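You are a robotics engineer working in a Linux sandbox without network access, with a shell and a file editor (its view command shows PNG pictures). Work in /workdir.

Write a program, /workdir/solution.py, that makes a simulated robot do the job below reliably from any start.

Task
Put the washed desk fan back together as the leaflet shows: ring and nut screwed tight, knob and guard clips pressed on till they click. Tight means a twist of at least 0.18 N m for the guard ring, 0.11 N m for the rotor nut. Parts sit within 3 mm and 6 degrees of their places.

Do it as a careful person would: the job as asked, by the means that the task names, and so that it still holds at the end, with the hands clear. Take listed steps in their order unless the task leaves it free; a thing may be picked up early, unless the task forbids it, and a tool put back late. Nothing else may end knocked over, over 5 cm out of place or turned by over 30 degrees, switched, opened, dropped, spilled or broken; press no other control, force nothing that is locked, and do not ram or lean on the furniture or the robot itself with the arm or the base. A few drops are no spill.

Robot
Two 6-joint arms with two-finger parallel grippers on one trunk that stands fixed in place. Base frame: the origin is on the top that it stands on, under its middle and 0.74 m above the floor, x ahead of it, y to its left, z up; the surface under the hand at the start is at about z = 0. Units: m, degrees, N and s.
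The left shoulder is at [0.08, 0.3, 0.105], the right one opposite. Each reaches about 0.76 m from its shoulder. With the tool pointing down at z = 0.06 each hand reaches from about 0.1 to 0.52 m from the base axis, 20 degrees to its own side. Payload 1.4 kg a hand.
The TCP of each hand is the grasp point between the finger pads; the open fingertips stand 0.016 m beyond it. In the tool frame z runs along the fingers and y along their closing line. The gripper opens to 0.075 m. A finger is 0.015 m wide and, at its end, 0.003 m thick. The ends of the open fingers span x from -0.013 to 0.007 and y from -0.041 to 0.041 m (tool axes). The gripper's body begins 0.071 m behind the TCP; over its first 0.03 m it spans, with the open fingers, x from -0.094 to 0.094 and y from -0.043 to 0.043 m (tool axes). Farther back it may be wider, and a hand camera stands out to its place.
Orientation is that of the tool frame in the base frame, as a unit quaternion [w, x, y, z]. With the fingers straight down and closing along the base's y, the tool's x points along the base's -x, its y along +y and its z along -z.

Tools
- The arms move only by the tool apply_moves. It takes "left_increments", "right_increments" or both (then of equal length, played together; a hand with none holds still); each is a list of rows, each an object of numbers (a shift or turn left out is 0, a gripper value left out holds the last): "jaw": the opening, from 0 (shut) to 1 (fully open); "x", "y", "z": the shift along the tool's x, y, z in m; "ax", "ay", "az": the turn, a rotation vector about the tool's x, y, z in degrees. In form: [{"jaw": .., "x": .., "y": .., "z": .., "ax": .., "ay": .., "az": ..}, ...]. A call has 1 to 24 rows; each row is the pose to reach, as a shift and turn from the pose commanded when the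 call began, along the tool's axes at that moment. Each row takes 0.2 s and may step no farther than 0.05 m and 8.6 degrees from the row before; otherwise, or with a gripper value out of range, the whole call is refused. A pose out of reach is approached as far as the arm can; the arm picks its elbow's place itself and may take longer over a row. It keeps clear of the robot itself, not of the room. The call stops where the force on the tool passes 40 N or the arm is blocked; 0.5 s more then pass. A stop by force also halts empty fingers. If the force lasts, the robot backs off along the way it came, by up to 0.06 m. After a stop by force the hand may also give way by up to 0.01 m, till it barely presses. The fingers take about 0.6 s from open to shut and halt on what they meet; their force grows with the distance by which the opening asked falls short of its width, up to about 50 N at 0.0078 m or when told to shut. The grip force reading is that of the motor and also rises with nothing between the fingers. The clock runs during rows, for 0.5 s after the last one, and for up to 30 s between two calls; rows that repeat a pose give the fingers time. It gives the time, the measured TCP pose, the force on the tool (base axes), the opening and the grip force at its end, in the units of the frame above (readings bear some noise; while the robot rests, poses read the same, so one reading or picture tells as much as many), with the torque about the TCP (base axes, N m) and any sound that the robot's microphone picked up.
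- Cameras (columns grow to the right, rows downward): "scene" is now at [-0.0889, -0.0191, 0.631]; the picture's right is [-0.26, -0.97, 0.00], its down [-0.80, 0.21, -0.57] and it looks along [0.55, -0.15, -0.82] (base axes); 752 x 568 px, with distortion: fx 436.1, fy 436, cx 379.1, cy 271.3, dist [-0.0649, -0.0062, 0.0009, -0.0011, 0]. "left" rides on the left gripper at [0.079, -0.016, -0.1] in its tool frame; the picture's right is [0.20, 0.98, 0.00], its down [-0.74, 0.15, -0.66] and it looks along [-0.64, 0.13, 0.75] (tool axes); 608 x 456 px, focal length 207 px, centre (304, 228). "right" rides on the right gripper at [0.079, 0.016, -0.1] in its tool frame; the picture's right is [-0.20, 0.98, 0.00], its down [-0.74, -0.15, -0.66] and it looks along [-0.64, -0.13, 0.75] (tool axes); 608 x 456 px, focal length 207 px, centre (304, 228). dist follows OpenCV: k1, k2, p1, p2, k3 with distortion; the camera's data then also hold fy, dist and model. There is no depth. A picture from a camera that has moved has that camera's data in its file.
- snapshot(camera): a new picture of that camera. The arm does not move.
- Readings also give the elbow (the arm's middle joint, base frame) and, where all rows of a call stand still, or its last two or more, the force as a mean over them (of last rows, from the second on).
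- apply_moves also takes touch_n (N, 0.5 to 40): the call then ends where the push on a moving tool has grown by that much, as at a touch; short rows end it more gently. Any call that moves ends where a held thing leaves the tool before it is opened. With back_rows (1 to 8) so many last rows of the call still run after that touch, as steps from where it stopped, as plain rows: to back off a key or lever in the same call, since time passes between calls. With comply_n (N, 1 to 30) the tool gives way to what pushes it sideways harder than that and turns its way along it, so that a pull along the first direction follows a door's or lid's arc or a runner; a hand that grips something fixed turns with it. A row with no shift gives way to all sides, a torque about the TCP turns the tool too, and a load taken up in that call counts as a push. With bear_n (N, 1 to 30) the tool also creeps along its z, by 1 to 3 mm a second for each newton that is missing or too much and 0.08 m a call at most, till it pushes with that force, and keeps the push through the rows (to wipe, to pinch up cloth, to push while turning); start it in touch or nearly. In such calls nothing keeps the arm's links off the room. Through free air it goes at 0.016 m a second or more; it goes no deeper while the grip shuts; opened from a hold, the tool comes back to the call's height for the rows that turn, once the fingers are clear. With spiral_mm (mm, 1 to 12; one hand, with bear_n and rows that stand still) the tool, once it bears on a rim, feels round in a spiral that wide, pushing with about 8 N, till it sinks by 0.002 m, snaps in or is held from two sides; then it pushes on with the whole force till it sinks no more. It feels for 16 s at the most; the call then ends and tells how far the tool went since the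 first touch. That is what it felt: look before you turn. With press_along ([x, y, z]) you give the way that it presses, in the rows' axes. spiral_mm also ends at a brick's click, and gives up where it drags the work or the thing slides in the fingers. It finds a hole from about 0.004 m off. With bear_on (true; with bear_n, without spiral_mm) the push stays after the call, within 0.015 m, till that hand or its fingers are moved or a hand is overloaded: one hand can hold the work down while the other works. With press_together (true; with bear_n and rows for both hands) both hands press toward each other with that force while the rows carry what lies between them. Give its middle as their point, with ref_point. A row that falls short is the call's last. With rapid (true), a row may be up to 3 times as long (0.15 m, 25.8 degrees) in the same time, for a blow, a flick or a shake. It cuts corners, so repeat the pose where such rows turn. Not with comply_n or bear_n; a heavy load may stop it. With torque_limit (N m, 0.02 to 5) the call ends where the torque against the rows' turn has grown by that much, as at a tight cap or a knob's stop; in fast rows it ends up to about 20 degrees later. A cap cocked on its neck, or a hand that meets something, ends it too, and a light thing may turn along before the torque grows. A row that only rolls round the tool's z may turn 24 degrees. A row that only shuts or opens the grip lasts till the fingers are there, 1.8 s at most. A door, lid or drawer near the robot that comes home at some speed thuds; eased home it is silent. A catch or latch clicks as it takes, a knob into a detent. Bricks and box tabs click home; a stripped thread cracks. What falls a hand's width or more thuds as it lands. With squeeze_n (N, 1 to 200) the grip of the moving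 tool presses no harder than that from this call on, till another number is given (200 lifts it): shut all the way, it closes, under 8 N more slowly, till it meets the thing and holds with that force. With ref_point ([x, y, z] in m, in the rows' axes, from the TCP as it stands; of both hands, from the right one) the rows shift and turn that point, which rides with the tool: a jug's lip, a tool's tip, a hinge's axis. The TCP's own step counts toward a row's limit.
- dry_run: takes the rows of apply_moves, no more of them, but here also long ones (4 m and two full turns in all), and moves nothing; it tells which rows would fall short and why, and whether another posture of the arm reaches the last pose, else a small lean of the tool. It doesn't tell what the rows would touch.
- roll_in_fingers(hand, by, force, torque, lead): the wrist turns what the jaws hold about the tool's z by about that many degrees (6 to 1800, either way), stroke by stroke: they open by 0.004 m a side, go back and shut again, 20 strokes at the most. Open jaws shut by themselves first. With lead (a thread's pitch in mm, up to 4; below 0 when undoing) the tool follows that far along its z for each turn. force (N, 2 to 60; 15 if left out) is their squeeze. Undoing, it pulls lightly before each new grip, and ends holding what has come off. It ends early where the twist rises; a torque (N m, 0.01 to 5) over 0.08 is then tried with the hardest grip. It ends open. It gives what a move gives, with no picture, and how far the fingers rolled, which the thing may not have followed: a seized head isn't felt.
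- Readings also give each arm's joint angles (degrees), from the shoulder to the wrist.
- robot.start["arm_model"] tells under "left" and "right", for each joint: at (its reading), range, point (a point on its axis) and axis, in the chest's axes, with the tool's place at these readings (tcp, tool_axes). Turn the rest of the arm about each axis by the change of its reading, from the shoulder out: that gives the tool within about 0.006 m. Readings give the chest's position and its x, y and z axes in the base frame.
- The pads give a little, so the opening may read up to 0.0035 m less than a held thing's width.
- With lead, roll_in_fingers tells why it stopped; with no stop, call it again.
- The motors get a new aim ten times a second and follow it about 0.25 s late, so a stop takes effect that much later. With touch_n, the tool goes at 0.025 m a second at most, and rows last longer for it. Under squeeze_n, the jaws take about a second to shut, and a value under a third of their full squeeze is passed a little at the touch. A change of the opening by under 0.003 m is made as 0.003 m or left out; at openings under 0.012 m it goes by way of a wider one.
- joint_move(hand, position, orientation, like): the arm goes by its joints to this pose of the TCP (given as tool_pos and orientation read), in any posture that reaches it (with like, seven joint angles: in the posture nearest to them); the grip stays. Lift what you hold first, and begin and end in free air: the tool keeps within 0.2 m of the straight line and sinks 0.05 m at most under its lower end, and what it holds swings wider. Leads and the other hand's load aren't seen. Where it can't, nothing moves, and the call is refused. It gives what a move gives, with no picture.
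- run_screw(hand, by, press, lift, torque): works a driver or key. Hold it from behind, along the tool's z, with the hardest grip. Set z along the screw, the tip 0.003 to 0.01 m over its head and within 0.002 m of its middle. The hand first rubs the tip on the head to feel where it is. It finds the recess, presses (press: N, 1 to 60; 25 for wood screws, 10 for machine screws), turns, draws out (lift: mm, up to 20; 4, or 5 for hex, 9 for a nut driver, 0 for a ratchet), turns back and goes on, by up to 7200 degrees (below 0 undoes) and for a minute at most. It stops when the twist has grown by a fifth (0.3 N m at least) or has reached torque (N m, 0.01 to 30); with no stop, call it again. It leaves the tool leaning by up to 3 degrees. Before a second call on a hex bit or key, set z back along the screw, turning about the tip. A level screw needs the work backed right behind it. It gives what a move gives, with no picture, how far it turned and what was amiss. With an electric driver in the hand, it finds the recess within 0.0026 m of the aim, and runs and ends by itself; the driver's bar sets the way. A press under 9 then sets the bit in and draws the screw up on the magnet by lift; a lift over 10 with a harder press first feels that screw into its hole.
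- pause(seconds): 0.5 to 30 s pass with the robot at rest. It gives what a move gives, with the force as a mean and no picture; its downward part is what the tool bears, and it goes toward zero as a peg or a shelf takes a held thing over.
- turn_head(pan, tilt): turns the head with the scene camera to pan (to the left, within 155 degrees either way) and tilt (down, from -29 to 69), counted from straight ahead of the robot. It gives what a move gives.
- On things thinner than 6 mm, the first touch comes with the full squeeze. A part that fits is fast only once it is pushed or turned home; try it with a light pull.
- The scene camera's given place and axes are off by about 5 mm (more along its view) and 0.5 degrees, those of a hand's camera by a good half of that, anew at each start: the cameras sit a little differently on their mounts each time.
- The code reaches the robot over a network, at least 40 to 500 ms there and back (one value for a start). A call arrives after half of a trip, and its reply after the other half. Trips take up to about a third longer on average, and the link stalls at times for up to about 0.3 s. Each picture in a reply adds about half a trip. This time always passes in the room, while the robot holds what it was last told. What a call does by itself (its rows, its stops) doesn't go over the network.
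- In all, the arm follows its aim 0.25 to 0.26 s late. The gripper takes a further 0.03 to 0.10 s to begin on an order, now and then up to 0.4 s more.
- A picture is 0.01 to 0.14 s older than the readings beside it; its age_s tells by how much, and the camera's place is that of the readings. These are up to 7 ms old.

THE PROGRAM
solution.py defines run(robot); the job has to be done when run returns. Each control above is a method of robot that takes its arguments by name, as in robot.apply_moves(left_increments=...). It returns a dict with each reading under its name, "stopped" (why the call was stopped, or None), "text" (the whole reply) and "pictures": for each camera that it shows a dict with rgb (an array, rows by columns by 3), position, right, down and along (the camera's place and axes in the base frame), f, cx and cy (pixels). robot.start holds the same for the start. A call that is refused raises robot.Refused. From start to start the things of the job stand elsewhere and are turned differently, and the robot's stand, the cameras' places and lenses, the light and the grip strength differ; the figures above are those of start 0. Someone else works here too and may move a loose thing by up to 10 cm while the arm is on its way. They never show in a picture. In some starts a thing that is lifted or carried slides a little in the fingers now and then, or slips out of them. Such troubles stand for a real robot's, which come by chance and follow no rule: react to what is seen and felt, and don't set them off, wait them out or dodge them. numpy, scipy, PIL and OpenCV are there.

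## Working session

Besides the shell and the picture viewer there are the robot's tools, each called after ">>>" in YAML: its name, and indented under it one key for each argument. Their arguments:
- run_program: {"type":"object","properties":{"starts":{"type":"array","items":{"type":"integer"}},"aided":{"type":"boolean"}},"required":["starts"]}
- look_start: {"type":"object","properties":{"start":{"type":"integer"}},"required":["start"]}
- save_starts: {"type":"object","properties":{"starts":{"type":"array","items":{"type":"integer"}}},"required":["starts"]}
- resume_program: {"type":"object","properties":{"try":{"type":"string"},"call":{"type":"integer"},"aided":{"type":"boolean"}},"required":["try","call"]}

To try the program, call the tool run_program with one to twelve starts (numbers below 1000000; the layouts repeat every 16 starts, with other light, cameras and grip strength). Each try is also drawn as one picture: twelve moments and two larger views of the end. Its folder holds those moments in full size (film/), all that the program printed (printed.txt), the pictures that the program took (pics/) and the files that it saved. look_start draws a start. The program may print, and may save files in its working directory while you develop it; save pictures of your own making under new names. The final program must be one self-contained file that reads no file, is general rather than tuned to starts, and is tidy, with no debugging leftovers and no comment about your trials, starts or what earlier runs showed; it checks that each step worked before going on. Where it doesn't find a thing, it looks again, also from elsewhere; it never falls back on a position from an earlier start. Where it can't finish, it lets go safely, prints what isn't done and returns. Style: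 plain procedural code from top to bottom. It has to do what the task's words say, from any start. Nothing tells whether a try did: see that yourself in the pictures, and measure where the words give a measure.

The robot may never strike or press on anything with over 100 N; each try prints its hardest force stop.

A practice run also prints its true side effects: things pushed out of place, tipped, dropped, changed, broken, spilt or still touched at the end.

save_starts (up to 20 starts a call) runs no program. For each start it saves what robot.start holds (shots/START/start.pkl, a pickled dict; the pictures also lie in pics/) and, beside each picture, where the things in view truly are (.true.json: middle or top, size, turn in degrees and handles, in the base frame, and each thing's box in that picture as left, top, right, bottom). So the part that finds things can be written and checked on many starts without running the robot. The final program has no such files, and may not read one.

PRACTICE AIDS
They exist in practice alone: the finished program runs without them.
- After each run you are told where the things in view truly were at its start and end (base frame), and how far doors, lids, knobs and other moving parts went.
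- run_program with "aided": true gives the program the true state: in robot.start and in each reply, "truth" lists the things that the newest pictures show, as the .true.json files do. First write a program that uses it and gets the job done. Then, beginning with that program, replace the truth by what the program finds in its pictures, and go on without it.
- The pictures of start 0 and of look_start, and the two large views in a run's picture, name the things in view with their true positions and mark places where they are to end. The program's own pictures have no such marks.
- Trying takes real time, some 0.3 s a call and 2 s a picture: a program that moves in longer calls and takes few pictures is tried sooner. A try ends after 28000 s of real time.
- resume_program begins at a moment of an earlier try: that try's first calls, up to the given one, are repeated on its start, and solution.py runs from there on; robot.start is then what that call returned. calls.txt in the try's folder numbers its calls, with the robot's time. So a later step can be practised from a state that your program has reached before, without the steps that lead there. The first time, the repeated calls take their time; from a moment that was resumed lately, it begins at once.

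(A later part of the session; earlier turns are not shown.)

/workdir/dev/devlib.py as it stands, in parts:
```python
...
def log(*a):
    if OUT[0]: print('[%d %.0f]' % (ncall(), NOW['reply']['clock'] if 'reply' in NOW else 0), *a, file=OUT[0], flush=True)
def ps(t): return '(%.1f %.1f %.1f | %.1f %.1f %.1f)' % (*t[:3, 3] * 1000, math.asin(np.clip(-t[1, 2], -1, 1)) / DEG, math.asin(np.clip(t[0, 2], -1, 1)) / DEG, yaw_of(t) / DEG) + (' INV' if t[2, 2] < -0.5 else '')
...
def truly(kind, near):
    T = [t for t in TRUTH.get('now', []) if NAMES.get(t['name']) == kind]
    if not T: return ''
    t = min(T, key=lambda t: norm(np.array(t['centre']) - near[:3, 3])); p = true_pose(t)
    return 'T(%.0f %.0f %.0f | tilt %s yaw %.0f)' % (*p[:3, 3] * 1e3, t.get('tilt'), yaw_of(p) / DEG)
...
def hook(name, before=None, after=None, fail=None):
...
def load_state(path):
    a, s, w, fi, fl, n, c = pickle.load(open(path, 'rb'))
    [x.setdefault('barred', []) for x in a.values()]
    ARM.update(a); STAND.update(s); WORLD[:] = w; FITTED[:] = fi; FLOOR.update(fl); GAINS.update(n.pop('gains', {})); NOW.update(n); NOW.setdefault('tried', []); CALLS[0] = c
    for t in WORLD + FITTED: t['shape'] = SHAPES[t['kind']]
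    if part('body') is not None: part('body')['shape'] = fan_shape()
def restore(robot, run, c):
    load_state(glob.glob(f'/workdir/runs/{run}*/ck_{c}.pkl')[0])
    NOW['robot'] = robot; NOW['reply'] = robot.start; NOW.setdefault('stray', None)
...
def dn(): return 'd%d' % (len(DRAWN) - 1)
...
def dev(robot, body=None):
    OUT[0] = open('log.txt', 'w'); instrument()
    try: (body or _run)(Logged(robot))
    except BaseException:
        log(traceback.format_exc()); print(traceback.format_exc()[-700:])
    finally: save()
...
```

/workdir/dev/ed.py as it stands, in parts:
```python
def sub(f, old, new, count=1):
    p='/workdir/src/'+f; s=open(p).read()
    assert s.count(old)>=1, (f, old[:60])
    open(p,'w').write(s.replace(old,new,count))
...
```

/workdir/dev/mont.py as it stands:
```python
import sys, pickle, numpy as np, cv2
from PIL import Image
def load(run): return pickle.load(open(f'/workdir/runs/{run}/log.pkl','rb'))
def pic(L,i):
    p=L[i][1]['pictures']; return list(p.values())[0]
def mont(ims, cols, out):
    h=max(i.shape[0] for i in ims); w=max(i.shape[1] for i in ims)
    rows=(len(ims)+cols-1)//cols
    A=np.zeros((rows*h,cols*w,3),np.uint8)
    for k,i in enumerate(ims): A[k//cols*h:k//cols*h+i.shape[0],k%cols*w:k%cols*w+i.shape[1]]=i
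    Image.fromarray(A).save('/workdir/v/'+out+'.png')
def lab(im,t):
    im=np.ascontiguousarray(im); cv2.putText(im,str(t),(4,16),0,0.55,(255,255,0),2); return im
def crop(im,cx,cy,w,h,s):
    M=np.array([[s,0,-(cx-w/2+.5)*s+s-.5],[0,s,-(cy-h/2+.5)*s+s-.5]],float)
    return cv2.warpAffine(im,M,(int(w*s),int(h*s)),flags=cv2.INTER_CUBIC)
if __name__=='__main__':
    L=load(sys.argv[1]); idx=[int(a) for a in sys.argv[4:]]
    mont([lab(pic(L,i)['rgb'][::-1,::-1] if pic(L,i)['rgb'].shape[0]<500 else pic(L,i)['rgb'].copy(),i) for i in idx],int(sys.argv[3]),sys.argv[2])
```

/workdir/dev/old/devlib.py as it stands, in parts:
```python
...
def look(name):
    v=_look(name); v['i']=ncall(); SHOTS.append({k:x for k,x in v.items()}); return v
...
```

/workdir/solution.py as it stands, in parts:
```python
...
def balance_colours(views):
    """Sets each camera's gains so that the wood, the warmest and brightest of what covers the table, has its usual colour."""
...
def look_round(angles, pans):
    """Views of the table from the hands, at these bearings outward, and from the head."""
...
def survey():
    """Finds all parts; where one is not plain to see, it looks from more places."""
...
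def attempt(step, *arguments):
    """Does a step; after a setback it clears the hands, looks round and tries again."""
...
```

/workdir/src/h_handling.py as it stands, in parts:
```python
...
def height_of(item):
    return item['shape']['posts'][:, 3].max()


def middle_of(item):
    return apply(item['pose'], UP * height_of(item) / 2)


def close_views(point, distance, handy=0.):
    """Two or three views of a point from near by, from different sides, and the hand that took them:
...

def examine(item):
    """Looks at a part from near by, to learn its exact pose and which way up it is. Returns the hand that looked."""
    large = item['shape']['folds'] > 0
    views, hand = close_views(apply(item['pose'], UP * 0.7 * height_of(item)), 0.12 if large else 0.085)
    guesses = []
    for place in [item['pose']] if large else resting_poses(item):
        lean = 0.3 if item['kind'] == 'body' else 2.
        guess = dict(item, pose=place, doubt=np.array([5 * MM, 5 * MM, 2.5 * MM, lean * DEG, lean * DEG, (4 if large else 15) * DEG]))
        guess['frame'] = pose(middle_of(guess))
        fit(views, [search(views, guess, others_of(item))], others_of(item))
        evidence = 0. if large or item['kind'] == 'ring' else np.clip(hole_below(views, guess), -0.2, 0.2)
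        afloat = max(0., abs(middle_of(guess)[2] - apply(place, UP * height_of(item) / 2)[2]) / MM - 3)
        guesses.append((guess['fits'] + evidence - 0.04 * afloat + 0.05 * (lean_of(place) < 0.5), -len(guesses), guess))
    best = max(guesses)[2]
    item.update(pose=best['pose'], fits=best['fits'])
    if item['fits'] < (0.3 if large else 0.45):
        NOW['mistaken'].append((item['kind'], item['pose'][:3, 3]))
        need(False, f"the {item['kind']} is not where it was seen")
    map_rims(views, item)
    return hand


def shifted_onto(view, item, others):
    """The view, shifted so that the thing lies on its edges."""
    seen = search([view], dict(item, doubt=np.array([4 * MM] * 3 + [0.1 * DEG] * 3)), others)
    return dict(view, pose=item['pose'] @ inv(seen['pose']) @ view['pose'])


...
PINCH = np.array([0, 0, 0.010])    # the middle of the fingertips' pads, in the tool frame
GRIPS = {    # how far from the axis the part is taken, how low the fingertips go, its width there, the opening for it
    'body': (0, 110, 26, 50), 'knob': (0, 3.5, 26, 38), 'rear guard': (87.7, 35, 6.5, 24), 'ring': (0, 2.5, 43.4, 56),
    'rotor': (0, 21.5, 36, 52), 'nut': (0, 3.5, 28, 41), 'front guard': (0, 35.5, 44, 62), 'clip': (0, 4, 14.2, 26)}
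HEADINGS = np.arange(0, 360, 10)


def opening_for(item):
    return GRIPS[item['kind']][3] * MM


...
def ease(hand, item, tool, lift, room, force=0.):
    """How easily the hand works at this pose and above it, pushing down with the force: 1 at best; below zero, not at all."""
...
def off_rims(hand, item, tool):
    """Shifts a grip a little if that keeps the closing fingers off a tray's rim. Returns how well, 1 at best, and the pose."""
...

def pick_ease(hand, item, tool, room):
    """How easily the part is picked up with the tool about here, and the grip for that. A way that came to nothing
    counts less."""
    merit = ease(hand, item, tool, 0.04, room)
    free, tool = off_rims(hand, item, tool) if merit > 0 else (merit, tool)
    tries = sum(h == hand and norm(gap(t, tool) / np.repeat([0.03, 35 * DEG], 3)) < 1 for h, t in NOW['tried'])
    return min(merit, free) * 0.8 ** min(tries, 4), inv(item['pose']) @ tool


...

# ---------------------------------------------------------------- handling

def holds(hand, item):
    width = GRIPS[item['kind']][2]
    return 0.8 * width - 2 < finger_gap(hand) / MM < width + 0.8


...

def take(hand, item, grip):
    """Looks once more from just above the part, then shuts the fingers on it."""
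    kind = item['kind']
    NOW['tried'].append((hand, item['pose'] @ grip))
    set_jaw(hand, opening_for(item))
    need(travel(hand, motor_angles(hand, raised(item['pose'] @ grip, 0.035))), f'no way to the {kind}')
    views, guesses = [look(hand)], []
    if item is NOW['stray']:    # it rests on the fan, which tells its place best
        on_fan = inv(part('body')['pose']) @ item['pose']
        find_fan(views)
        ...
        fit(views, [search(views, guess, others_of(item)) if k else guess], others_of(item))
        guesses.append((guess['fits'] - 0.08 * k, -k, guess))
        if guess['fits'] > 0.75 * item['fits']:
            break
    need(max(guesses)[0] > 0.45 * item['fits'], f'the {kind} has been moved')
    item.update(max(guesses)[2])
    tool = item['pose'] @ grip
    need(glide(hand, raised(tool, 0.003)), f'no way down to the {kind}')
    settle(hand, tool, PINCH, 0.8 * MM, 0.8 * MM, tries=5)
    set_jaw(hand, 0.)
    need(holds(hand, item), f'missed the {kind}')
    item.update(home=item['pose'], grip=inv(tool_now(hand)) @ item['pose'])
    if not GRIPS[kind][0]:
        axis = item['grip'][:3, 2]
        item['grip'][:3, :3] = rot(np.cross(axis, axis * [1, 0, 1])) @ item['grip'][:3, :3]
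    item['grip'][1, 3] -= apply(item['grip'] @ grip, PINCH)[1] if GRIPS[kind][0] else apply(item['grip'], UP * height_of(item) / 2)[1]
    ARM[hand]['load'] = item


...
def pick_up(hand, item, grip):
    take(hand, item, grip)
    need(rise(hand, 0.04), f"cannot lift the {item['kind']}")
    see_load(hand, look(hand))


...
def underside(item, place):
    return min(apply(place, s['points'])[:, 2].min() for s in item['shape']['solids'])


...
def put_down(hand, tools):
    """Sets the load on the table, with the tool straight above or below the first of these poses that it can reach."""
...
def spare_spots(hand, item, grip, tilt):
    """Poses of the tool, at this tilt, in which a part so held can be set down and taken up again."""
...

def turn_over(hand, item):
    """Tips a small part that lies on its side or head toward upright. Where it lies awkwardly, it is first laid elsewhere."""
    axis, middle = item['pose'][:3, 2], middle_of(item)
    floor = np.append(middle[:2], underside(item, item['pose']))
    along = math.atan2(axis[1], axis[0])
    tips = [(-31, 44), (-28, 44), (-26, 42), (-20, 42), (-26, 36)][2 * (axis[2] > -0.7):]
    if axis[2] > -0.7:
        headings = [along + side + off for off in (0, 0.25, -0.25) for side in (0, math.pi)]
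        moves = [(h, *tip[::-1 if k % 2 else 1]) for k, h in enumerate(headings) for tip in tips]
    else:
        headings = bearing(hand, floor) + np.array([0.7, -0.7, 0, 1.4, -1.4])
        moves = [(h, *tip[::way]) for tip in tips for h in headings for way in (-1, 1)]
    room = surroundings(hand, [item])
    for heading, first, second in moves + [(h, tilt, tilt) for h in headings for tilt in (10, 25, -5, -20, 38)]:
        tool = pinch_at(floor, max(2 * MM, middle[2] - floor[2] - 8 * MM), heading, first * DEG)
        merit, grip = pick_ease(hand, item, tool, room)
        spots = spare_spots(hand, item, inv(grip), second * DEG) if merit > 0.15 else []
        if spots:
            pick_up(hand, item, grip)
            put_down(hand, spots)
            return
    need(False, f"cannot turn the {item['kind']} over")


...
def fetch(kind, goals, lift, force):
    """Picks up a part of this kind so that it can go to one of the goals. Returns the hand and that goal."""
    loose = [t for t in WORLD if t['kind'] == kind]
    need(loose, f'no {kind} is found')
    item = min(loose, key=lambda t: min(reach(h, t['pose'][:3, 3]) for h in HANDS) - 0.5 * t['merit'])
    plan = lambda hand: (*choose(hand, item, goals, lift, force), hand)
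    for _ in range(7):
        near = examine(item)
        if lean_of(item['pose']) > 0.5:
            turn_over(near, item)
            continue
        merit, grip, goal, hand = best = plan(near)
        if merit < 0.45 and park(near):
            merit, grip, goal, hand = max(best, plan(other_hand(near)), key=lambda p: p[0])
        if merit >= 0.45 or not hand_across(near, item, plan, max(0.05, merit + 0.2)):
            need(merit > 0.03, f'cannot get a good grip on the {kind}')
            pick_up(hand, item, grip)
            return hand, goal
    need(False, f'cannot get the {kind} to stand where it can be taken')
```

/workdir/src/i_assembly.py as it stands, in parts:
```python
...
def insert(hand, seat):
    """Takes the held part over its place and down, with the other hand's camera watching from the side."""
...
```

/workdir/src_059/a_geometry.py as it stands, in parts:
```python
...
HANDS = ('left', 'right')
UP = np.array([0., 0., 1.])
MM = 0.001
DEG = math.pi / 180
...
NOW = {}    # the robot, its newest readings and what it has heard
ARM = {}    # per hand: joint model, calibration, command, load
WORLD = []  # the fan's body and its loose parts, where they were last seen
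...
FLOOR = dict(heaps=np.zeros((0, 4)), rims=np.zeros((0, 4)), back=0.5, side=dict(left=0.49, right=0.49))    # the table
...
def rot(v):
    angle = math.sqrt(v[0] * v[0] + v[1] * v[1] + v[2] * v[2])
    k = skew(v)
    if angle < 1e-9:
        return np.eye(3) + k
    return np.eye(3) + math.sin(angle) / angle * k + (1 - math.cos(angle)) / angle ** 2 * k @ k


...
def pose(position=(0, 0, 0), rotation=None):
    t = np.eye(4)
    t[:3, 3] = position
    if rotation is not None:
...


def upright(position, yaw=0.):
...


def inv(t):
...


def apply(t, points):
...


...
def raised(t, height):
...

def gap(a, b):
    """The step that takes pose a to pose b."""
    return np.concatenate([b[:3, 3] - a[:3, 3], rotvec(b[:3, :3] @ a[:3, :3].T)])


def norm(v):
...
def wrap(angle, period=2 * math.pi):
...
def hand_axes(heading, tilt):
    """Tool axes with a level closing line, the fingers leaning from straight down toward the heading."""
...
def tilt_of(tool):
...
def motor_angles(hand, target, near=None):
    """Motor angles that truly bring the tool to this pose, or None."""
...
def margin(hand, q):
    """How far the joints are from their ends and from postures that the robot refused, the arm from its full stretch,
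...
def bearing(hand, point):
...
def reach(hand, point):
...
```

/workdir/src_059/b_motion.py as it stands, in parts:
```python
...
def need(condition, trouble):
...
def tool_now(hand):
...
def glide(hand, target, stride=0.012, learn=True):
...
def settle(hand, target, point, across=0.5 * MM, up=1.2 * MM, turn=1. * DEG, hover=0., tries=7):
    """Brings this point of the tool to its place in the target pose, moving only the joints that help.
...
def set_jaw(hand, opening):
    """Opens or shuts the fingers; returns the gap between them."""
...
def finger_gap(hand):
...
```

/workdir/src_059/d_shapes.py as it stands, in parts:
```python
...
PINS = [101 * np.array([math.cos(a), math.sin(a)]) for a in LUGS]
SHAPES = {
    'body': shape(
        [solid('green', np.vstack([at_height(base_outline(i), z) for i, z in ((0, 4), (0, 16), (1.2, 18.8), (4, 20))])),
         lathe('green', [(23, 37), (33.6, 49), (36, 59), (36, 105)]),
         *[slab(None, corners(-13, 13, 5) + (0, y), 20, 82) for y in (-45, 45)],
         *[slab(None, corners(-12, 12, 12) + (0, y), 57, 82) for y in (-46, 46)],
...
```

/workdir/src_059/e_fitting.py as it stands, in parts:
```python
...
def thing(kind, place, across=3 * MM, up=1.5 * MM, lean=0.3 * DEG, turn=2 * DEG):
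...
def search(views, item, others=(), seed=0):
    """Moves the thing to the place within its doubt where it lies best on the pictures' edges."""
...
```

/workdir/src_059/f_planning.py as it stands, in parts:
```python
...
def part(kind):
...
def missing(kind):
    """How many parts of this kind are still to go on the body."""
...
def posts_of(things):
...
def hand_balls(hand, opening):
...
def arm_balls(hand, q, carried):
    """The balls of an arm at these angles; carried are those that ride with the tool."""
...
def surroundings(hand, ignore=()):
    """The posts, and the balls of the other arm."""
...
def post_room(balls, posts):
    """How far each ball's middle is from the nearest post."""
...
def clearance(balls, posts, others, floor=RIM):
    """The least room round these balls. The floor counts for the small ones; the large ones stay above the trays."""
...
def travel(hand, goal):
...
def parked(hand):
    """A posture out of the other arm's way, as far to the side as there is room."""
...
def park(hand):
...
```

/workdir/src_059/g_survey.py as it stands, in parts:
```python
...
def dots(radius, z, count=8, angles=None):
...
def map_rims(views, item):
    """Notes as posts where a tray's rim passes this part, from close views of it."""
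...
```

View /workdir/v/a.png

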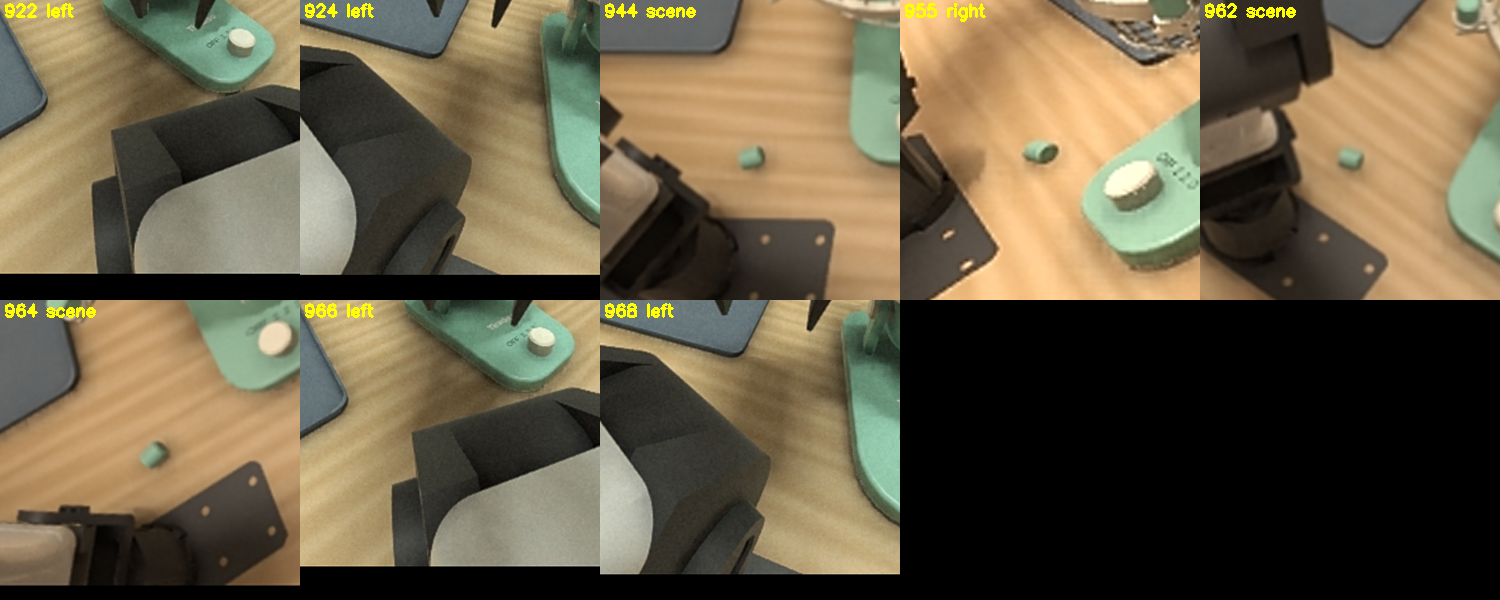

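```bash
cd /workdir && cat > dev/reachmap.py <<'EOF'
import sys; sys.path.insert(0,'/workdir/dev')
from devlib import *
from PIL import Image
load_state(sys.argv[1]); WORLD[:] = [part('body')]
NOW['reply'] = {h + '_finger_gap': 0.026 for h in HANDS}; NOW['tried'] = []; FLOOR['rims'] = np.zeros((0, 4))
for h in HANDS: ARM[h]['q'] = parked(h); ARM[h]['load'] = None
fan = part('body')
CAGE = np.vstack([np.c_[dots(52, 146, 20), np.full(20, 0.032)], [(*p * MM, 0.159, 0.004) for p in PINS]])
def local_room(hand):
    posts, others = surroundings(hand, [fan])
    return np.vstack([posts, posts_of([dict(fan, shape=SHAPES['body'])])]), np.vstack([others, np.c_[apply(fan['pose'], CAGE[:, :3]), CAGE[:, 3]]])
rooms = {h: local_room(h) for h in HANDS}; wide = {h: surroundings(h) for h in HANDS}
balls = {h: hand_balls(h, 0.026) for h in HANDS}
AX = [(abs(r) + 0.2 * abs(t - 10), r, t, hd, hand_axes(hd * DEG, t * DEG) @ rot([r * DEG, 0, 0])) for r in (0, 12, -12, 22, -22, 30, -30) for t in (-30, -15, 0, 15, 30, 42) for hd in range(0, 360, 15)]
AX.sort(key=lambda a: a[0])
def best(p):
    for _, r, t, hd, axes in AX:
        for h in HANDS:
            if reach(h, p) > 0.66: continue
            b = balls[h]; rel = (b[:, :3] - PINCH) @ axes.T
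            z = max(0.0075, -(rel[:, 2] - b[:, 3]).min() + 0.001)
            if z > 0.018: continue
            centre = p + UP * 0.0075 - axes[:, 2] * (z - 0.0075) / -axes[2, 2]
            tool = pose(centre - axes @ PINCH, axes)
            room = rooms[h] if r else wide[h]
            if clearance(np.c_[apply(tool, b[:, :3]), b[:, 3]], *room, floor=-1.) < 0.004: continue
            q = motor_angles(h, tool)
            if margin(h, q) > 2 * DEG and clearance(arm_balls(h, q, b), *room, floor=-1.) > 0.004:
                q2 = motor_angles(h, raised(tool, 0.02), q)
                if margin(h, q2) > 2 * DEG and clearance(arm_balls(h, q2, b), *room, floor=-1.) > 0.004: return abs(r), h
    return None
xs, ys = np.arange(0.44, 0.075, -0.016), np.arange(float(sys.argv[3]), float(sys.argv[2]), -0.016)
for x in xs:
    row = ''
    for y in ys:
        p = np.array([x, y, 0.])
        if post_room(np.array([[x, y, 0.007]]), rooms['left'][0])[0] < 0.007: row += '##'; continue
        if min(reach(h, p) for h in HANDS) < 0.045: row += '@@'; continue
        b = best(p)
        row += 'xx' if b is None else (' .' if b[0] == 0 else b[1][0] + str(b[0] // 10))
    print('%3.0f' % (x * 1e3), row, flush=True)
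EOF
export OMP_NUM_THREADS=1; (time python3 dev/reachmap.py runs/062_start301/ck_919.pkl -0.02 0.42 > /tmp/m1.txt 2>&1) 2>&1 | grep real & python3 dev/reachmap.py runs/058_start265/ck_1081.pkl -0.40 0.17 > /tmp/m2.txt 2>&1; wait; cat /tmp/m1.txt; echo; cat /tmp/m2.txt
```

```text
real	1m3.296s
440  . . . . . . . . . . . . . . . . . . . . . . . . . . . .
424  . . . . . . . . . . . . . . . . . . . . . . . . . . . .
408  . . . . . . . . . . . . . . . . . . . . . . . . . . . .
392  . . . . . . . . . . . . . . . . . . . . . . . . . . . .
376  . . . . . . . . . . . . .l1l1l1l1l1l1l1l1l1l1 . . . . .
360  . . . . . . . . . . . .l1l1l1l2l2l2xxr3r3r2l1l1 . . . .
344  . . . . . . . . . . .l1l1l2xx####xxxx####xxr2l1l1 . . .
328  . . . . . . . . . . .l1l2xx################xxr2l1 . . .
312  . . . . . . . . . . .l2l3####################l2r1 . . .
296  . . . . . . . . . .l1l2xx####################r3r1 . . .
280  . . . . . . . . . . .l2xx####################xxl1 . . .
264  . . . . . . . . . .l1l2xx##################xxxxl1 . . .
248  . . . . . . . . . . .l2xx####################l3l1 . . .
232  . . . . . . . . . . .l2xx##################xxl2l1 . . .
216  . . . . . . . . . . .l2xxxx################xxl2l1 . . .
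200  . . . . . . . . . .l1l1l2xx################l2r1l1 . . .
184  . . . . . . . . . . .l1xxxx################l1l1 . . . .
168  . . . . .l1l1l1l1l1xxxxxxxx################l1 . . . . .
152  . . . .l1l2l2xxxxxxxxxxxxxx################ . . . . . .
136  . . .l1l2xxxxxxxxxxxxxxxxxx##############l3 . . . . . .
120  . .l1l2xxxxxxxxxxxxxxxxxxxxxxxxxxxxl2l2l3 . . . . . . .
104  .l1l2xxxxxxxx@@@@xxxxxxxx .r1l1 . . . . . . . . . . . .
 88  .l1l2xxxxxx@@@@@@@@xxxxxxr1r1 . . . . . . . . . .l1 . .

440  . . . . . . . . . . . . . . . . . . . . . . . . . . . . . . . . . . . .
424  . . . . . . . . . . . . . . . . . . . . . . . . . . . . . . . . . . . .
408  . . . . . . . . . . . . . . . . . . . . . . . . . . . . . . . . . . . .
392  . . . . . . . . . . . . .r1 . . . . . . . . . . . . . . . . . . . . . .
376  . . . . . . .l1l1l1l1r1r1r1r1r1 . . . . . . . . . . . . . . . . . . . .
360  . . . . .l1l1l1l1l2xxxxr3r3r2r1r1r1 . . . . . . . . . . . . . . . . . .
344  . . . . .l1l1xxxxxxxxxx######xxr2r1 . . . . . . . . . . . . . . . . . .
328  . . . .l1l1xx##################r3r1 . . . . . . . . . . . . . . . . . .
312  . . . .l1l2####################xxr2 . . . . . . . . . . . . . . . . . .
296  . . . .l1l2####################xxr2r1 . . . . . . . . . . . . . . . . .
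280  . . . .l2l2xx##################xxr2r2 . . . . . . . . . . . . . . . . .
264  . . . .l1l2xx##################xxr3r2 . . . . . . . . . . . . . . . . .
248  . . . .r1l3xx##################xxr3l1 . . . . . . . . . . . . . . . . .
232  . . . .r1r2xx##################xxl2l1 . . . . . . . . . . . . . . . . .
216  . . . . .l2l3##################xxl2r1 . . . . . . . . . . . . . . . . .
200  . . . .r1l1l1xx################l3l1 . . . . . . . . . . . . . . . . . .
184  . . . . .r1l1xx################l2l1 . . . . . . . . . . . . . . . . . .
168  . . . . . .r1l2################l1 . . . . . . . . . . . .r1r1r1 . . . .
152  . . . . . . .r1################l1 . . . . . . . . . . .l1l2r2r2r1r1 . .
136  . . . . . . . .l3############r1 . . . . . . . . . . .l2l2l3l3l3xxr2r1 .
120  . . . . . . . . .l3##xxxxr3r1 . . . . . . . . . . .l2l3xxxxxxxxxxxxr2r1
104  . . . . . . . . . .l3r3 . . . . . . . . . . . . .l2l2xxxx@@xxxxxxxxxxr2
 88  . . . . . . . . .l1l1l1l1 . . . . . . . . . .l1 .l2xxxx@@@@@@@@xxxxxxxx
```

```bash
cd /workdir && python3 - <<'EOF'
import glob, re, math
rs=[]
for f in sorted(glob.glob('runs/0[456]*/log.txt')):
    fan=None; guard=False
    for l in open(f):
        if '===== mount ring' in l or '===== mount clip' in l: guard=True
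        m=re.search(r'\] (?:fan|examine \w+ body) \((\S+) (\S+)',l)
        if m: fan=float(m[1]),float(m[2])
        m=re.search(r'examine (left|right) (clip|nut|ring|knob) \((\S+) (\S+)',l)
        if m:
            x,y=float(m[3]),float(m[4])
            rs.append((round(math.hypot(x-80,abs(y)-300)), round(math.hypot(x-fan[0],y-fan[1])) if fan and guard else 999, m[2], f.split('/')[1]))
print(len(rs)); print(sorted(rs)[:14]); print(sorted(rs,key=lambda r:r[1])[:24])
EOF
sed -n '1,12p;104,118p' src/a_geometry.py; sed -n '/^def thing/,/^def /p' src/*.py | head -20
```

```text
510
[(79, 467, 'clip', '053_start237'), (79, 467, 'clip', '053_start237'), (79, 467, 'clip', '053_start237'), (79, 467, 'clip', '053_start237'), (79, 468, 'clip', '053_start237'), (79, 468, 'clip', '053_start237'), (79, 468, 'clip', '053_start237'), (79, 468, 'clip', '053_start237'), (99, 999, 'knob', '053_start224'), (102, 999, 'knob', '048_start176'), (102, 999, 'knob', '049_start192'), (103, 999, 'knob', '047_start160'), (104, 999, 'knob', '059_start288'), (126, 460, 'clip', '062_start301')]
[(279, 105, 'clip', '045_start157'), (279, 105, 'clip', '045_start157'), (279, 105, 'clip', '045_start157'), (282, 107, 'clip', '045_start157'), (282, 107, 'clip', '045_start157'), (282, 107, 'clip', '045_start157'), (282, 108, 'clip', '045_start157'), (257, 143, 'ring', '058_start237'), (295, 151, 'ring', '047_start160'), (179, 152, 'clip', '053_start238'), (183, 154, 'clip', '045_start158'), (301, 158, 'clip', '045_start157'), (137, 159, 'clip', '061_start301'), (136, 160, 'clip', '058_start285'), (139, 161, 'clip', '058_start237'), (183, 162, 'clip', '049_start174'), (139, 163, 'clip', '045_start157'), (233, 163, 'clip', '045_start159'), (138, 163, 'clip', '047_start173'), (226, 163, 'clip', '048_start168'),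 (211, 165, 'clip', '047_start161'), (210, 166, 'clip', '059_start289'), (335, 167, 'clip', '059_start288'), (309, 170, 'clip', '049_start180')]
"""Puts the washed desk fan back together in the order of its leaflet."""
import math

import cv2
import numpy as np
from scipy import ndimage, sparse
from scipy.linalg import block_diag
from scipy.sparse.csgraph import connected_components
from scipy.spatial import ConvexHull
from scipy.spatial.transform import Rotation

HANDS = ('left', 'right')
def hand_axes(heading, tilt):
    """Tool axes with a level closing line, the fingers leaning from straight down toward the heading."""
    return rot(UP * heading) @ rot([0, -tilt, 0]) @ np.diag([-1., 1., -1.])


def heading_of(tool):
    return math.atan2(-tool[0, 1], tool[1, 1])


def tilt_of(tool):
    return math.atan2(-tool[2, 0], -tool[2, 2])


# -------------------------------------------------------------- kinematics
# The joint readings come from the motors. The links stand off them by an offset that is
def thing(kind, place, across=3 * MM, up=1.5 * MM, lean=0.3 * DEG, turn=2 * DEG):
    doubt = np.array([across, across, up, lean, lean, turn])
    return dict(kind=kind, shape=SHAPES[kind], pose=place, doubt=doubt, fits=0., lugs=0.)


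def colour_share(rgb, colour):
```

```bash
cd /workdir && python3 - <<'EOF'
import sys; sys.path.insert(0,'/workdir/dev')
from ed import *
sub('a_geometry.py', "import math\n", "import itertools\nimport math\n")
sub('a_geometry.py', "def gap(a, b):", '''def backed(tool, way):
    return tool @ pose(-way * UP)


def gap(a, b):''')
# examine -> study
sub('h_handling.py', '''def examine(item):
    """Looks at a part from near by, to learn its exact pose and which way up it is. Returns the hand that looked."""
    large = item['shape']['folds'] > 0
    views, hand = close_views(apply(item['pose'], UP * 0.7 * height_of(item)), 0.12 if large else 0.085)
    guesses = []
''', '''def study(views, item):
    """Learns from close views a part's exact pose and which way up it is."""
    large, guesses = item['shape']['folds'] > 0, []
''')
sub('h_handling.py', '''    map_rims(views, item)
    return hand
''', '''    map_rims(views, item)


def examine(item):
    """Looks at a part from near by. Returns the hand that looked."""
    views, hand = close_views(apply(item['pose'], UP * 0.7 * height_of(item)), 0.12 if item['shape']['folds'] else 0.085)
    study(views, item)
    return hand
''')
sub('h_handling.py', '''def pick_ease(hand, item, tool, room):
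    """How easily the part is picked up with the tool about here, and the grip for that. A way that came to nothing
    counts less."""
    merit = ease(hand, item, tool, 0.04, room)
    free, tool = off_rims(hand, item, tool) if merit > 0 else (merit, tool)
    tries = sum(h == hand and norm(gap(t, tool) / np.repeat([0.03, 35 * DEG], 3)) < 1 for h, t in NOW['tried'])
    return min(merit, free) * 0.8 ** min(tries, 4), inv(item['pose']) @ tool
''', '''def promise(hand, tool):
    """1 for a new way to take hold; less for one that came to nothing before."""
    return 0.8 ** min(4, sum(h == hand and norm(gap(t, tool) / np.repeat([0.03, 35 * DEG], 3)) < 1 for h, t in NOW['tried']))


def pick_ease(hand, item, tool, room):
    """How easily the part is picked up with the tool about here, and the grip for that."""
    merit = ease(hand, item, tool, 0.04, room)
    free, tool = off_rims(hand, item, tool) if merit > 0 else (merit, tool)
    return min(merit, free) * promise(hand, tool), inv(item['pose']) @ tool
''')
sub('h_handling.py', '''# ---------------------------------------------------------------- handling
''', '''def slanting_grip(hand, item):
    """The best way to come at a small part along fingers that may slant sideways, also under the guards: the room
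    that is left, less for an awkward grip, and the tool's pose."""
    fan, balls = part('body')['pose'], hand_balls(hand, opening_for(item))
    posts, others = surroundings(hand, [item])
    kept = (posts[:, 3] < fan[2, 3] + 0.107) | (np.linalg.norm(posts[:, :2] - fan[:2, 3], axis=1) > 0.105)
    room = np.vstack([posts[kept], FLOOR['rims']]), np.vstack([others, np.c_[apply(fan, CAGE[:, :3]), CAGE[:, 3]]])
    floor, best = underside(item, item['pose']) + MM, (-0.01, None)
    for roll, tilt, heading in itertools.product((0, 12, -12, 22, -22, 30, -30), (15, 0, 30, -15, 42, -30), HEADINGS):
        axes = hand_axes(heading * DEG, tilt * DEG) @ rot([roll * DEG, 0, 0])
        tool = pose(middle_of(item) - axes @ PINCH, axes)
        short = max(0., (floor + balls[:, 3] - apply(tool, balls[:, :3])[:, 2]).max() / -axes[2, 2])
        tool = backed(tool, short)
        worth = 0.012 * promise(hand, tool) * (1 - 60 * short) * (1 - 0.4 * abs(axes[:, 1] @ item['pose'][:3, 2]))
        if short > 0.009 or min(worth, clearance(np.c_[apply(tool, balls[:, :3]), balls[:, 3]], *room, floor=-1.)) <= best[0]:
            continue
        way = [motor_angles(hand, backed(tool, 0.1))]
        while len(way) < 5 and margin(hand, way[-1]) > 2 * DEG:
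            way.append(motor_angles(hand, backed(tool, 0.1 - 0.025 * len(way)), way[-1]))
        if margin(hand, way[-1]) > 2 * DEG and clearance(arm_balls(hand, way[0], balls), posts, others) > 0:
            merit = min(worth, *[clearance(arm_balls(hand, q, balls), *room, floor=-1.) for q in way])
            best = max(best, (merit, tool), key=lambda pair: pair[0])
    return best


# ---------------------------------------------------------------- handling
''')
sub('h_handling.py', '''HEADINGS = np.arange(0, 360, 10)
''', '''HEADINGS = np.arange(0, 360, 10)
CAGE = np.vstack([np.c_[dots(52, 146, 20), np.full(20, 0.032)], (0, 0, 0.175, 0.02),    # the guards as balls, in the body's frame
                  [(*pin * MM, 0.159, 0.004) for pin in PINS]])
''')
sub('h_handling.py', '''    settle(hand, tool, PINCH, 0.8 * MM, 0.8 * MM, tries=5)
    set_jaw(hand, 0.)
    need(holds(hand, item), f'missed the {kind}')
    item.update(home=item['pose'], grip=inv(tool_now(hand)) @ item['pose'])
    if not GRIPS[kind][0]:
        axis = item['grip'][:3, 2]
        item['grip'][:3, :3] = rot(np.cross(axis, axis * [1, 0, 1])) @ item['grip'][:3, :3]
    item['grip'][1, 3] -= apply(item['grip'] @ grip, PINCH)[1] if GRIPS[kind][0] else apply(item['grip'], UP * height_of(item) / 2)[1]
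    ARM[hand]['load'] = item
''', '''    settle(hand, tool, PINCH, 0.8 * MM, 0.8 * MM, tries=5)
    shut_on(hand, item, grip)
''')
sub('h_handling.py', '''def take(hand, item, grip):
''', '''def shut_on(hand, item, grip):
    """Shuts the fingers on the part, which sets it square between them."""
    kind = item['kind']
    set_jaw(hand, 0.)
    need(holds(hand, item), f'missed the {kind}')
    item.update(home=item['pose'], grip=inv(tool_now(hand)) @ item['pose'])
    if not GRIPS[kind][0]:
        axis = item['grip'][:3, 2]
        item['grip'][:3, :3] = rot(np.cross(axis, axis * [1, 0, 1])) @ item['grip'][:3, :3]
    item['grip'][1, 3] -= apply(item['grip'] @ grip, PINCH)[1] if GRIPS[kind][0] else apply(item['grip'], UP * height_of(item) / 2)[1]
    ARM[hand]['load'] = item


def take(hand, item, grip):
''')
sub('h_handling.py', '''def turn_over(hand, item):
''', '''def cramped(item):
    """Whether a part lies where no upright hand gets at it: by an arm's foot, or under the guards."""
    place, fan = middle_of(item), part('body')['pose'][:3, 3]
    return min(reach(hand, place) for hand in HANDS) < 0.092 or not missing('rear guard') and norm((place - fan)[:2]) < 0.128


def fish_out(item):
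    """Takes a small part from an awkward place and lays it in the open. The hand leaves by the way it came."""
    kind = item['kind']
    need(not item['shape']['folds'], f'cannot get a good grip on the {kind}')
    for least in (-0.008, 0.):
        need(all([park(hand) for hand in HANDS]), 'an arm is in the way')
        merit, tool, hand = max(((*slanting_grip(hand, item), hand) for hand in HANDS), key=lambda plan: plan[0])
        need(merit > least, f'cannot get at the {kind}')
        set_jaw(hand, opening_for(item))
        need(travel(hand, motor_angles(hand, backed(tool, 0.1))), f'no way to the {kind}')
        guessed = middle_of(item)
        study([look(hand)], item)
    tool = pose(middle_of(item) - guessed) @ tool
    spots = spare_spots(hand, item, inv(tool) @ item['pose'], np.clip(tilt_of(tool), -0.4, 0.65))
    need(spots, f'no room to put the {kind} down')
    NOW['tried'].append((hand, tool))
    try:
        need(glide(hand, backed(tool, 0.008)), f'no way down to the {kind}')
        settle(hand, backed(tool, 0.005), PINCH, 1 * MM, 1 * MM, 2 * DEG, tries=3)
        glide(hand, backed(tool, -0.003), 0.003, learn=False)
        shut_on(hand, item, inv(item['pose']) @ tool)
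        item['home'] = spots[0] @ item['grip']
    finally:
        glide(hand, backed(tool, 0.1), learn=False)
    put_down(hand, spots)


def turn_over(hand, item):
''')
sub('h_handling.py', '''    """Tips a small part that lies on its side or head toward upright. Where it lies awkwardly, it is first laid elsewhere."""''',
 '''    """Tips a small part that lies on its side or head toward upright. Where it lies awkwardly, it is first laid elsewhere."""''')
sub('h_handling.py', '''    need(False, f"cannot turn the {item['kind']} over")
''', '''    fish_out(item)
''')
sub('h_handling.py', '''    for _ in range(7):
        near = examine(item)
''', '''    for _ in range(7):
        if cramped(item):
            fish_out(item)
        near = examine(item)
''')
sub('h_handling.py', '''            need(merit > 0.03, f'cannot get a good grip on the {kind}')
            pick_up(hand, item, grip)
            return hand, goal
''', '''            if merit > 0.03:
                pick_up(hand, item, grip)
                return hand, goal
            fish_out(item)
''')
EOF
python3 dev/lint.py | grep -v "unused local"; cat >> dev/hooks.py <<'EOF'
hook('slanting_grip', after=lambda r, hand, item: log('slant', hand, '%.1f' % (r[0] * 1e3), *([] if r[1] is None else ['roll %.0f tilt %.0f aside %.0f' % (math.asin(r[1][2, 1]) / DEG, tilt_of(r[1]) / DEG, wrap(math.atan2(-r[1][1, 0], -r[1][0, 0]) - bearing(hand, r[1][:3, 3])) / DEG)])))
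hook('fish_out', before=lambda item: log('fish_out', ps(item['pose']), truly(item['kind'], item['pose'])))
_st = lambda views, item: len(views) == 1 and log('study', ps(item['pose']), 'f%.2f' % item['fits'], truly(item['kind'], item['pose']), dn())
hook('study', after=lambda r, views, item: _st(views, item), fail=_st)
hook('shut_on', before=lambda hand, item, grip: abs(tool_now(hand)[2, 1]) > 0.1 and log('  shut', 'miss', gap(item['pose'] @ grip, tool_now(hand))[:3] * 1e3, 'force', NOW['reply'][hand + '_ft_force']),
     after=lambda r, hand, item, grip: abs(tool_now(hand)[2, 1]) > 0.1 and log('  gap %.1f' % (finger_gap(hand) * 1e3)))
EOF
cat > dev/slantmap.py <<'EOF'
import sys; sys.path.insert(0,'/workdir/dev')
from devlib import *
load_state(sys.argv[1]); WORLD[:] = [part('body')]
NOW['reply'] = {h + '_finger_gap': 0.026 for h in HANDS}; NOW['tried'] = []; FLOOR['rims'] = np.zeros((0, 4))
for h in HANDS: ARM[h]['q'] = parked(h); ARM[h]['load'] = None
fan = part('body')['pose'][:3, 3]; print(fan)
pts = [fan[:2] + r * np.array([math.cos(a * DEG), math.sin(a * DEG)]) for r in (0.088, 0.1, 0.115) for a in (0, 45, 90, 135, -45, -90, -135)]
pts += [np.array([0.08, s * 0.3]) + r * np.array([math.cos(a * DEG), math.sin(a * DEG)]) for s, r, a in ((1, .08, 0), (1, .09, 45), (1, .08, -45), (-1, .08, 20), (-1, .07, 45))]
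for p in pts:
    item = thing('clip', upright((*p, 0))); t0 = time.time(); out = []
    for h in HANDS:
        m, t = slanting_grip(h, item)
        out.append('%5.1f %s' % (m * 1e3, '' if t is None else 'roll %3.0f tilt %3.0f aside %4.0f' % (math.asin(t[2, 1]) / DEG, tilt_of(t) / DEG, wrap(math.atan2(-t[1, 0], -t[0, 0]) - bearing(h, t[:3, 3])) / DEG)))
    print('(%3.0f %4.0f) r %3.0f' % (*p * 1e3, norm(p - fan[:2]) * 1e3), ' | '.join('%-36s' % o for o in out), '%.1fs' % (time.time() - t0), flush=True)
EOF
OMP_NUM_THREADS=1 python3 dev/slantmap.py runs/058_start265/ck_1081.pkl
```

```text
unused {'blade'}
twice set()
2423 lines; longest 140
[ 0.27 -0.01  0.  ]
(355   -5) r  88  -1.4 roll  10 tilt -31 aside  125   |  -1.4 roll -10 tilt -31 aside -124   1.2s
(329   57) r  88  -3.2 roll -29 tilt -17 aside   41   | -10.0                                1.4s
(267   83) r  88   5.4 roll -30 tilt  -0 aside   45   | -10.0                                1.4s
(205   57) r  88  -2.7 roll -29 tilt -17 aside  119   | -10.0                                1.4s
(329  -67) r  88 -10.0                                |  -3.2 roll  29 tilt -17 aside  -39   1.4s
(267  -93) r  88 -10.0                                |   5.4 roll  30 tilt  -0 aside  -44   1.5s
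(205  -67) r  88 -10.0                                |  -4.5 roll  30 tilt  -0 aside  -78   1.4s
(367   -5) r 100   4.9 roll -29 tilt  17 aside   -6   |   4.6 roll  26 tilt  34 aside   18   1.4s
(338   65) r 100   3.3 roll -29 tilt -17 aside   39   | -10.0                                1.7s
(267   95) r 100   6.0 roll -22 tilt  -0 aside   64   |  -5.9 roll -29 tilt  17 aside   -4   1.6s
(196   65) r 100   5.9 roll -21 tilt -16 aside  120   | -10.0                                1.6s
(338  -76) r 100 -10.0                                |   3.3 roll  29 tilt -17 aside  -37   1.7s
(267 -105) r 100 -10.0                                |   5.9 roll  21 tilt -16 aside  -32   1.8s
(196  -76) r 100 -10.0                                |  -1.3 roll -26 tilt  34 aside   62   1.5s
(382   -5) r 115   6.3 roll -19 tilt  32 aside  -28   |   6.3 roll  19 tilt  32 aside   29   1.4s
(348   76) r 115   8.3 roll  12 tilt -15 aside  127   |  -8.9 roll  16 tilt  44 aside   39   1.9s
(267  110) r 115   8.3 roll -12 tilt -15 aside   52   |   0.5 roll -29 tilt  17 aside    6   1.8s
(186   76) r 115   8.3 roll  12 tilt -15 aside -119   |  -9.3 roll -12 tilt  -0 aside   18   1.9s
(348  -87) r 115  -9.4 roll -26 tilt  34 aside  -18   |   7.1 roll  22 tilt  -0 aside  -26   2.0s
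(267 -120) r 115  -6.2 roll  21 tilt  16 aside    5   |   7.3 roll  12 tilt -15 aside  -50   1.9s
(186  -87) r 115 -10.0                                |   5.2 roll  21 tilt -16 aside -119   1.9s
(160  300) r 323 -10.0                                |   7.9 roll   9 tilt  43 aside   10   1.8s
(144  364) r 389 -10.0                                | -10.0                                2.7s
(137  243) r 281 -10.0                                |   7.1 roll  22 tilt  -0 aside  -72   1.6s
(155 -273) r 290   7.0 roll  -9 tilt  43 aside    0   | -10.0                                1.7s
(129 -251) r 281   7.1 roll -22 tilt  -0 aside   63   | -10.0                                1.4s
```

```bash
cd /workdir && cat > dev/res265.py <<'EOF'
import sys; sys.path.insert(0, '/workdir/dev')
import devlib as D
def body(r):
    D.restore(r, '058_start265', 1081); D.NOW.update(mistaken=[], tried=[], stray=None)
    D.balance_colours(D.look_round((-20, 15, 45), (0,))); D.survey()
    steps = list(D.STEPS)[-D.missing('clip'):]
    while steps and D.attempt(*steps[0]): steps.pop(0)
    D.attempt(D.empty_hands); print('left', len(steps))
def run(robot): D.dev(robot, body)
EOF
cp dev/res265.py solution.py; tail -3 runs/058_start265/calls.txt
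```

```text
1083 2109.1 s apply_moves
1084 2110.1 s apply_moves
1085 2111.3 s apply_moves
```

>>> resume_program:
  try: "058_start265"
  call: 1081
  aided: true

```text
start 265: the program ran to its end; ended at 2649 s after 268 calls; force stops 0; side effects: none; picture: runs/063_start265/film.png
truly, at the start (base frame, m): desk fan body middle [0.409, -0.045, 0.084], turned -81.0 degrees; rear guard middle [0.371, 0.378, 0.036], turned 87.0 degrees; fan rotor middle [0.304, -0.279, 0.02], turned -55.0 degrees; front guard middle [0.447, -0.432, 0.029], turned -90.0 degrees; speed knob middle [0.238, 0.224, 0.013], turned 77.0 degrees; guard ring middle [0.5, 0.086, 0.006], turned -31.0 degrees; rotor nut middle [0.4, 0.18, 0.015], turned 170.0 degrees; guard clip middle [0.213, 0.339, 0.013], turned -178.0 degrees; guard clip middle [0.244, 0.281, 0.013], turned 8.0 degrees; guard clip middle [0.504, -0.287, 0.013], turned 3.0 degrees; guard clip middle [0.301, -0.494, 0.013], turned -70.0 degrees; left fan tray middle [0.357, 0.294, 0.006], turned -83.0 degrees; right fan tray middle [0.385, -0.365, 0.006], turned -90.0 degrees; daisy t-shirt middle [0.332, 0.587, 0.044], its own corners (two of the hem, then the upper outer ends) [[0.34, 0.493, 0.003], [0.314, 0.597, 0.002], [0.461, 0.506, 0.012], [0.273, 0.518, 0.001]], the middle of its top edge [0.364, 0.697, 0.005], 12% lying open; desk fan leaflet middle [0.647, -0.045, 0.133], turned -90.0 degrees
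truly, at the end (base frame, m): desk fan body middle [0.238, -0.008, 0.084], turned -85.0 degrees; rear guard middle [0.272, -0.005, 0.136], turned 5.0 degrees; fan rotor middle [0.272, -0.005, 0.141], turned 2.0 degrees; front guard middle [0.272, -0.005, 0.177], turned 5.0 degrees; speed knob middle [0.16, -0.015, 0.03], turned -2.0 degrees; guard ring middle [0.272, -0.005, 0.115], turned -63.0 degrees; rotor nut middle [0.272, -0.005, 0.166], turned 139.0 degrees; guard clip middle [0.207, -0.082, 0.165], turned 109.0 degrees; guard clip middle [0.195, 0.06, 0.165], turned 24.0 degrees; guard clip middle [0.337, 0.072, 0.165], turned 58.0 degrees; guard clip middle [0.349, -0.07, 0.165], turned 99.0 degrees; right fan tray middle [0.385, -0.365, 0.006], turned -90.0 degrees; left fan tray middle [0.357, 0.294, 0.006], turned -83.0 degrees
Setback: cannot get at the clip.
left 0
```

```bash
cd /workdir && cp solution_059.py solution.py; grep -v "  press\|line_up\|  load" runs/063_start265/log.txt | cut -c1-175 | head -36; python3 dev/see.py 063_265 4 400 $(grep -o "^\[[0-9]* [0-9]*\] study" runs/063_start265/log.txt | cut -d' ' -f1 | tr -d '[')
```

```text
[1097 2132] gains {'left': array([1.01, 1.  , 1.04]), 'right': array([0.87, 1.  , 1.12]), 'scene': array([0.99, 1.  , 1.03])}
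[1113 2157] fan (266.9 -5.2 0.5 | 0.1 0.2 -174.1) f0.78 l0.75 d3
[1113 2157] found body 0.68 (267 -5) clip 0.81 (500 -285) clip 0.77 (185 -150) back 0.55 {'left': np.float64(0.6), 'right': np.float64(0.66)}
[1135 2195] found body 0.68 (267 -5) clip 0.94 (185 -150) clip 0.84 (503 -288) clip 0.66 (356 -33) back 0.55 {'left': np.float64(0.6), 'right': np.float64(0.66)}
[1135 2195] ===== mount clip
[1135 2195] CK ('clip',) cpu 7
[1141 2209] examine right clip (185.1 -150.9 2.2 | 3.3 1.6 4.0) f0.74 T(190 -151 0 | tilt 0 yaw 48) d13
[1141 2209] choose right clip merit 0.77 tilt 42 aside -57 -2 pinch [-0.    0.   12.48]
[1149 2226] take right clip f0.84 gap 13.3 grip err [ 0.51  0.   -0.01] d14
[1153 2239] watch left True dist 213
[1161 2248]   dip 10.3 True [-0.4, -1.7, 0.8]
[1175 2262]   >> apply_moves None heard: snap
[1179 2269] ===== mount clip
[1179 2269] CK ('clip',) cpu 17
[1186 2287]   rim at 43
[1186 2287] examine right clip (498.4 -286.4 5.9 | 1.5 -0.7 0.2) f0.71 T(503 -287 5 | tilt 0 yaw 3) d48
[1186 2287] choose right clip merit 0.39 tilt 29 aside -2 1 pinch [ 0.    0.   12.11]
[1187 2295] choose left clip none
[1187 2295] hand_across right (498.4 -286.4 5.9 | 1.5 -0.7 0.2)
[1187 2295] choose right clip merit 0.72 tilt 2 aside 68 -5 pinch [ 0.  0. 10.]
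[1187 2295] choose left clip merit 0.35 tilt 44 aside -39 -66 pinch [ 0.   -0.   12.48]
[1187 2295] choose right clip none
[1187 2295] choose right clip merit 0.48 tilt 44 aside -22 35 pinch [ 0.   -0.   12.48]
[1187 2295] choose left clip none
[1187 2295] choose right clip merit 0.24 tilt 44 aside 35 67 pinch [-0.    0.   12.48]
[1187 2295] choose right clip merit 0.91 tilt 33 aside -2 35 pinch [ 0.    0.   12.27]
[1187 2295] choose left clip merit 0.34 tilt 28 aside 63 7 pinch [-0.    0.   12.11]
[1187 2295] choose right clip merit 0.35 tilt 28 aside 35 1 pinch [ 0.    0.   12.11]
[1187 2295] choose right clip merit 0.78 tilt 6 aside 59 -98 pinch [ 0.   0.  10.4]
[1187 2295] choose left clip merit 0.35 tilt 44 aside -58 -66 pinch [-0.    0.   12.48]
[1187 2295] choose right clip merit 0.34 tilt 28 aside 43 1 pinch [-0.    0.   12.11]
[1187 2295] choose right clip merit 0.89 tilt 37 aside -2 32 pinch [ 0.    0.   12.38]
[1187 2295] choose left clip merit 0.35 tilt 44 aside 78 -66 pinch [-0.    0.   12.48]
[1187 2295] choose right clip merit 0.31 tilt 32 aside 42 1 pinch [ 0.    0.   12.27]
[1187 2295] choose right clip merit 0.86 tilt 17 aside -2 40 pinch [ 0.    0.   11.42]
[1187 2295] choose left clip merit 0.39 tilt 28 aside -23 7 pinch [-0.   -0.   12.11]
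```

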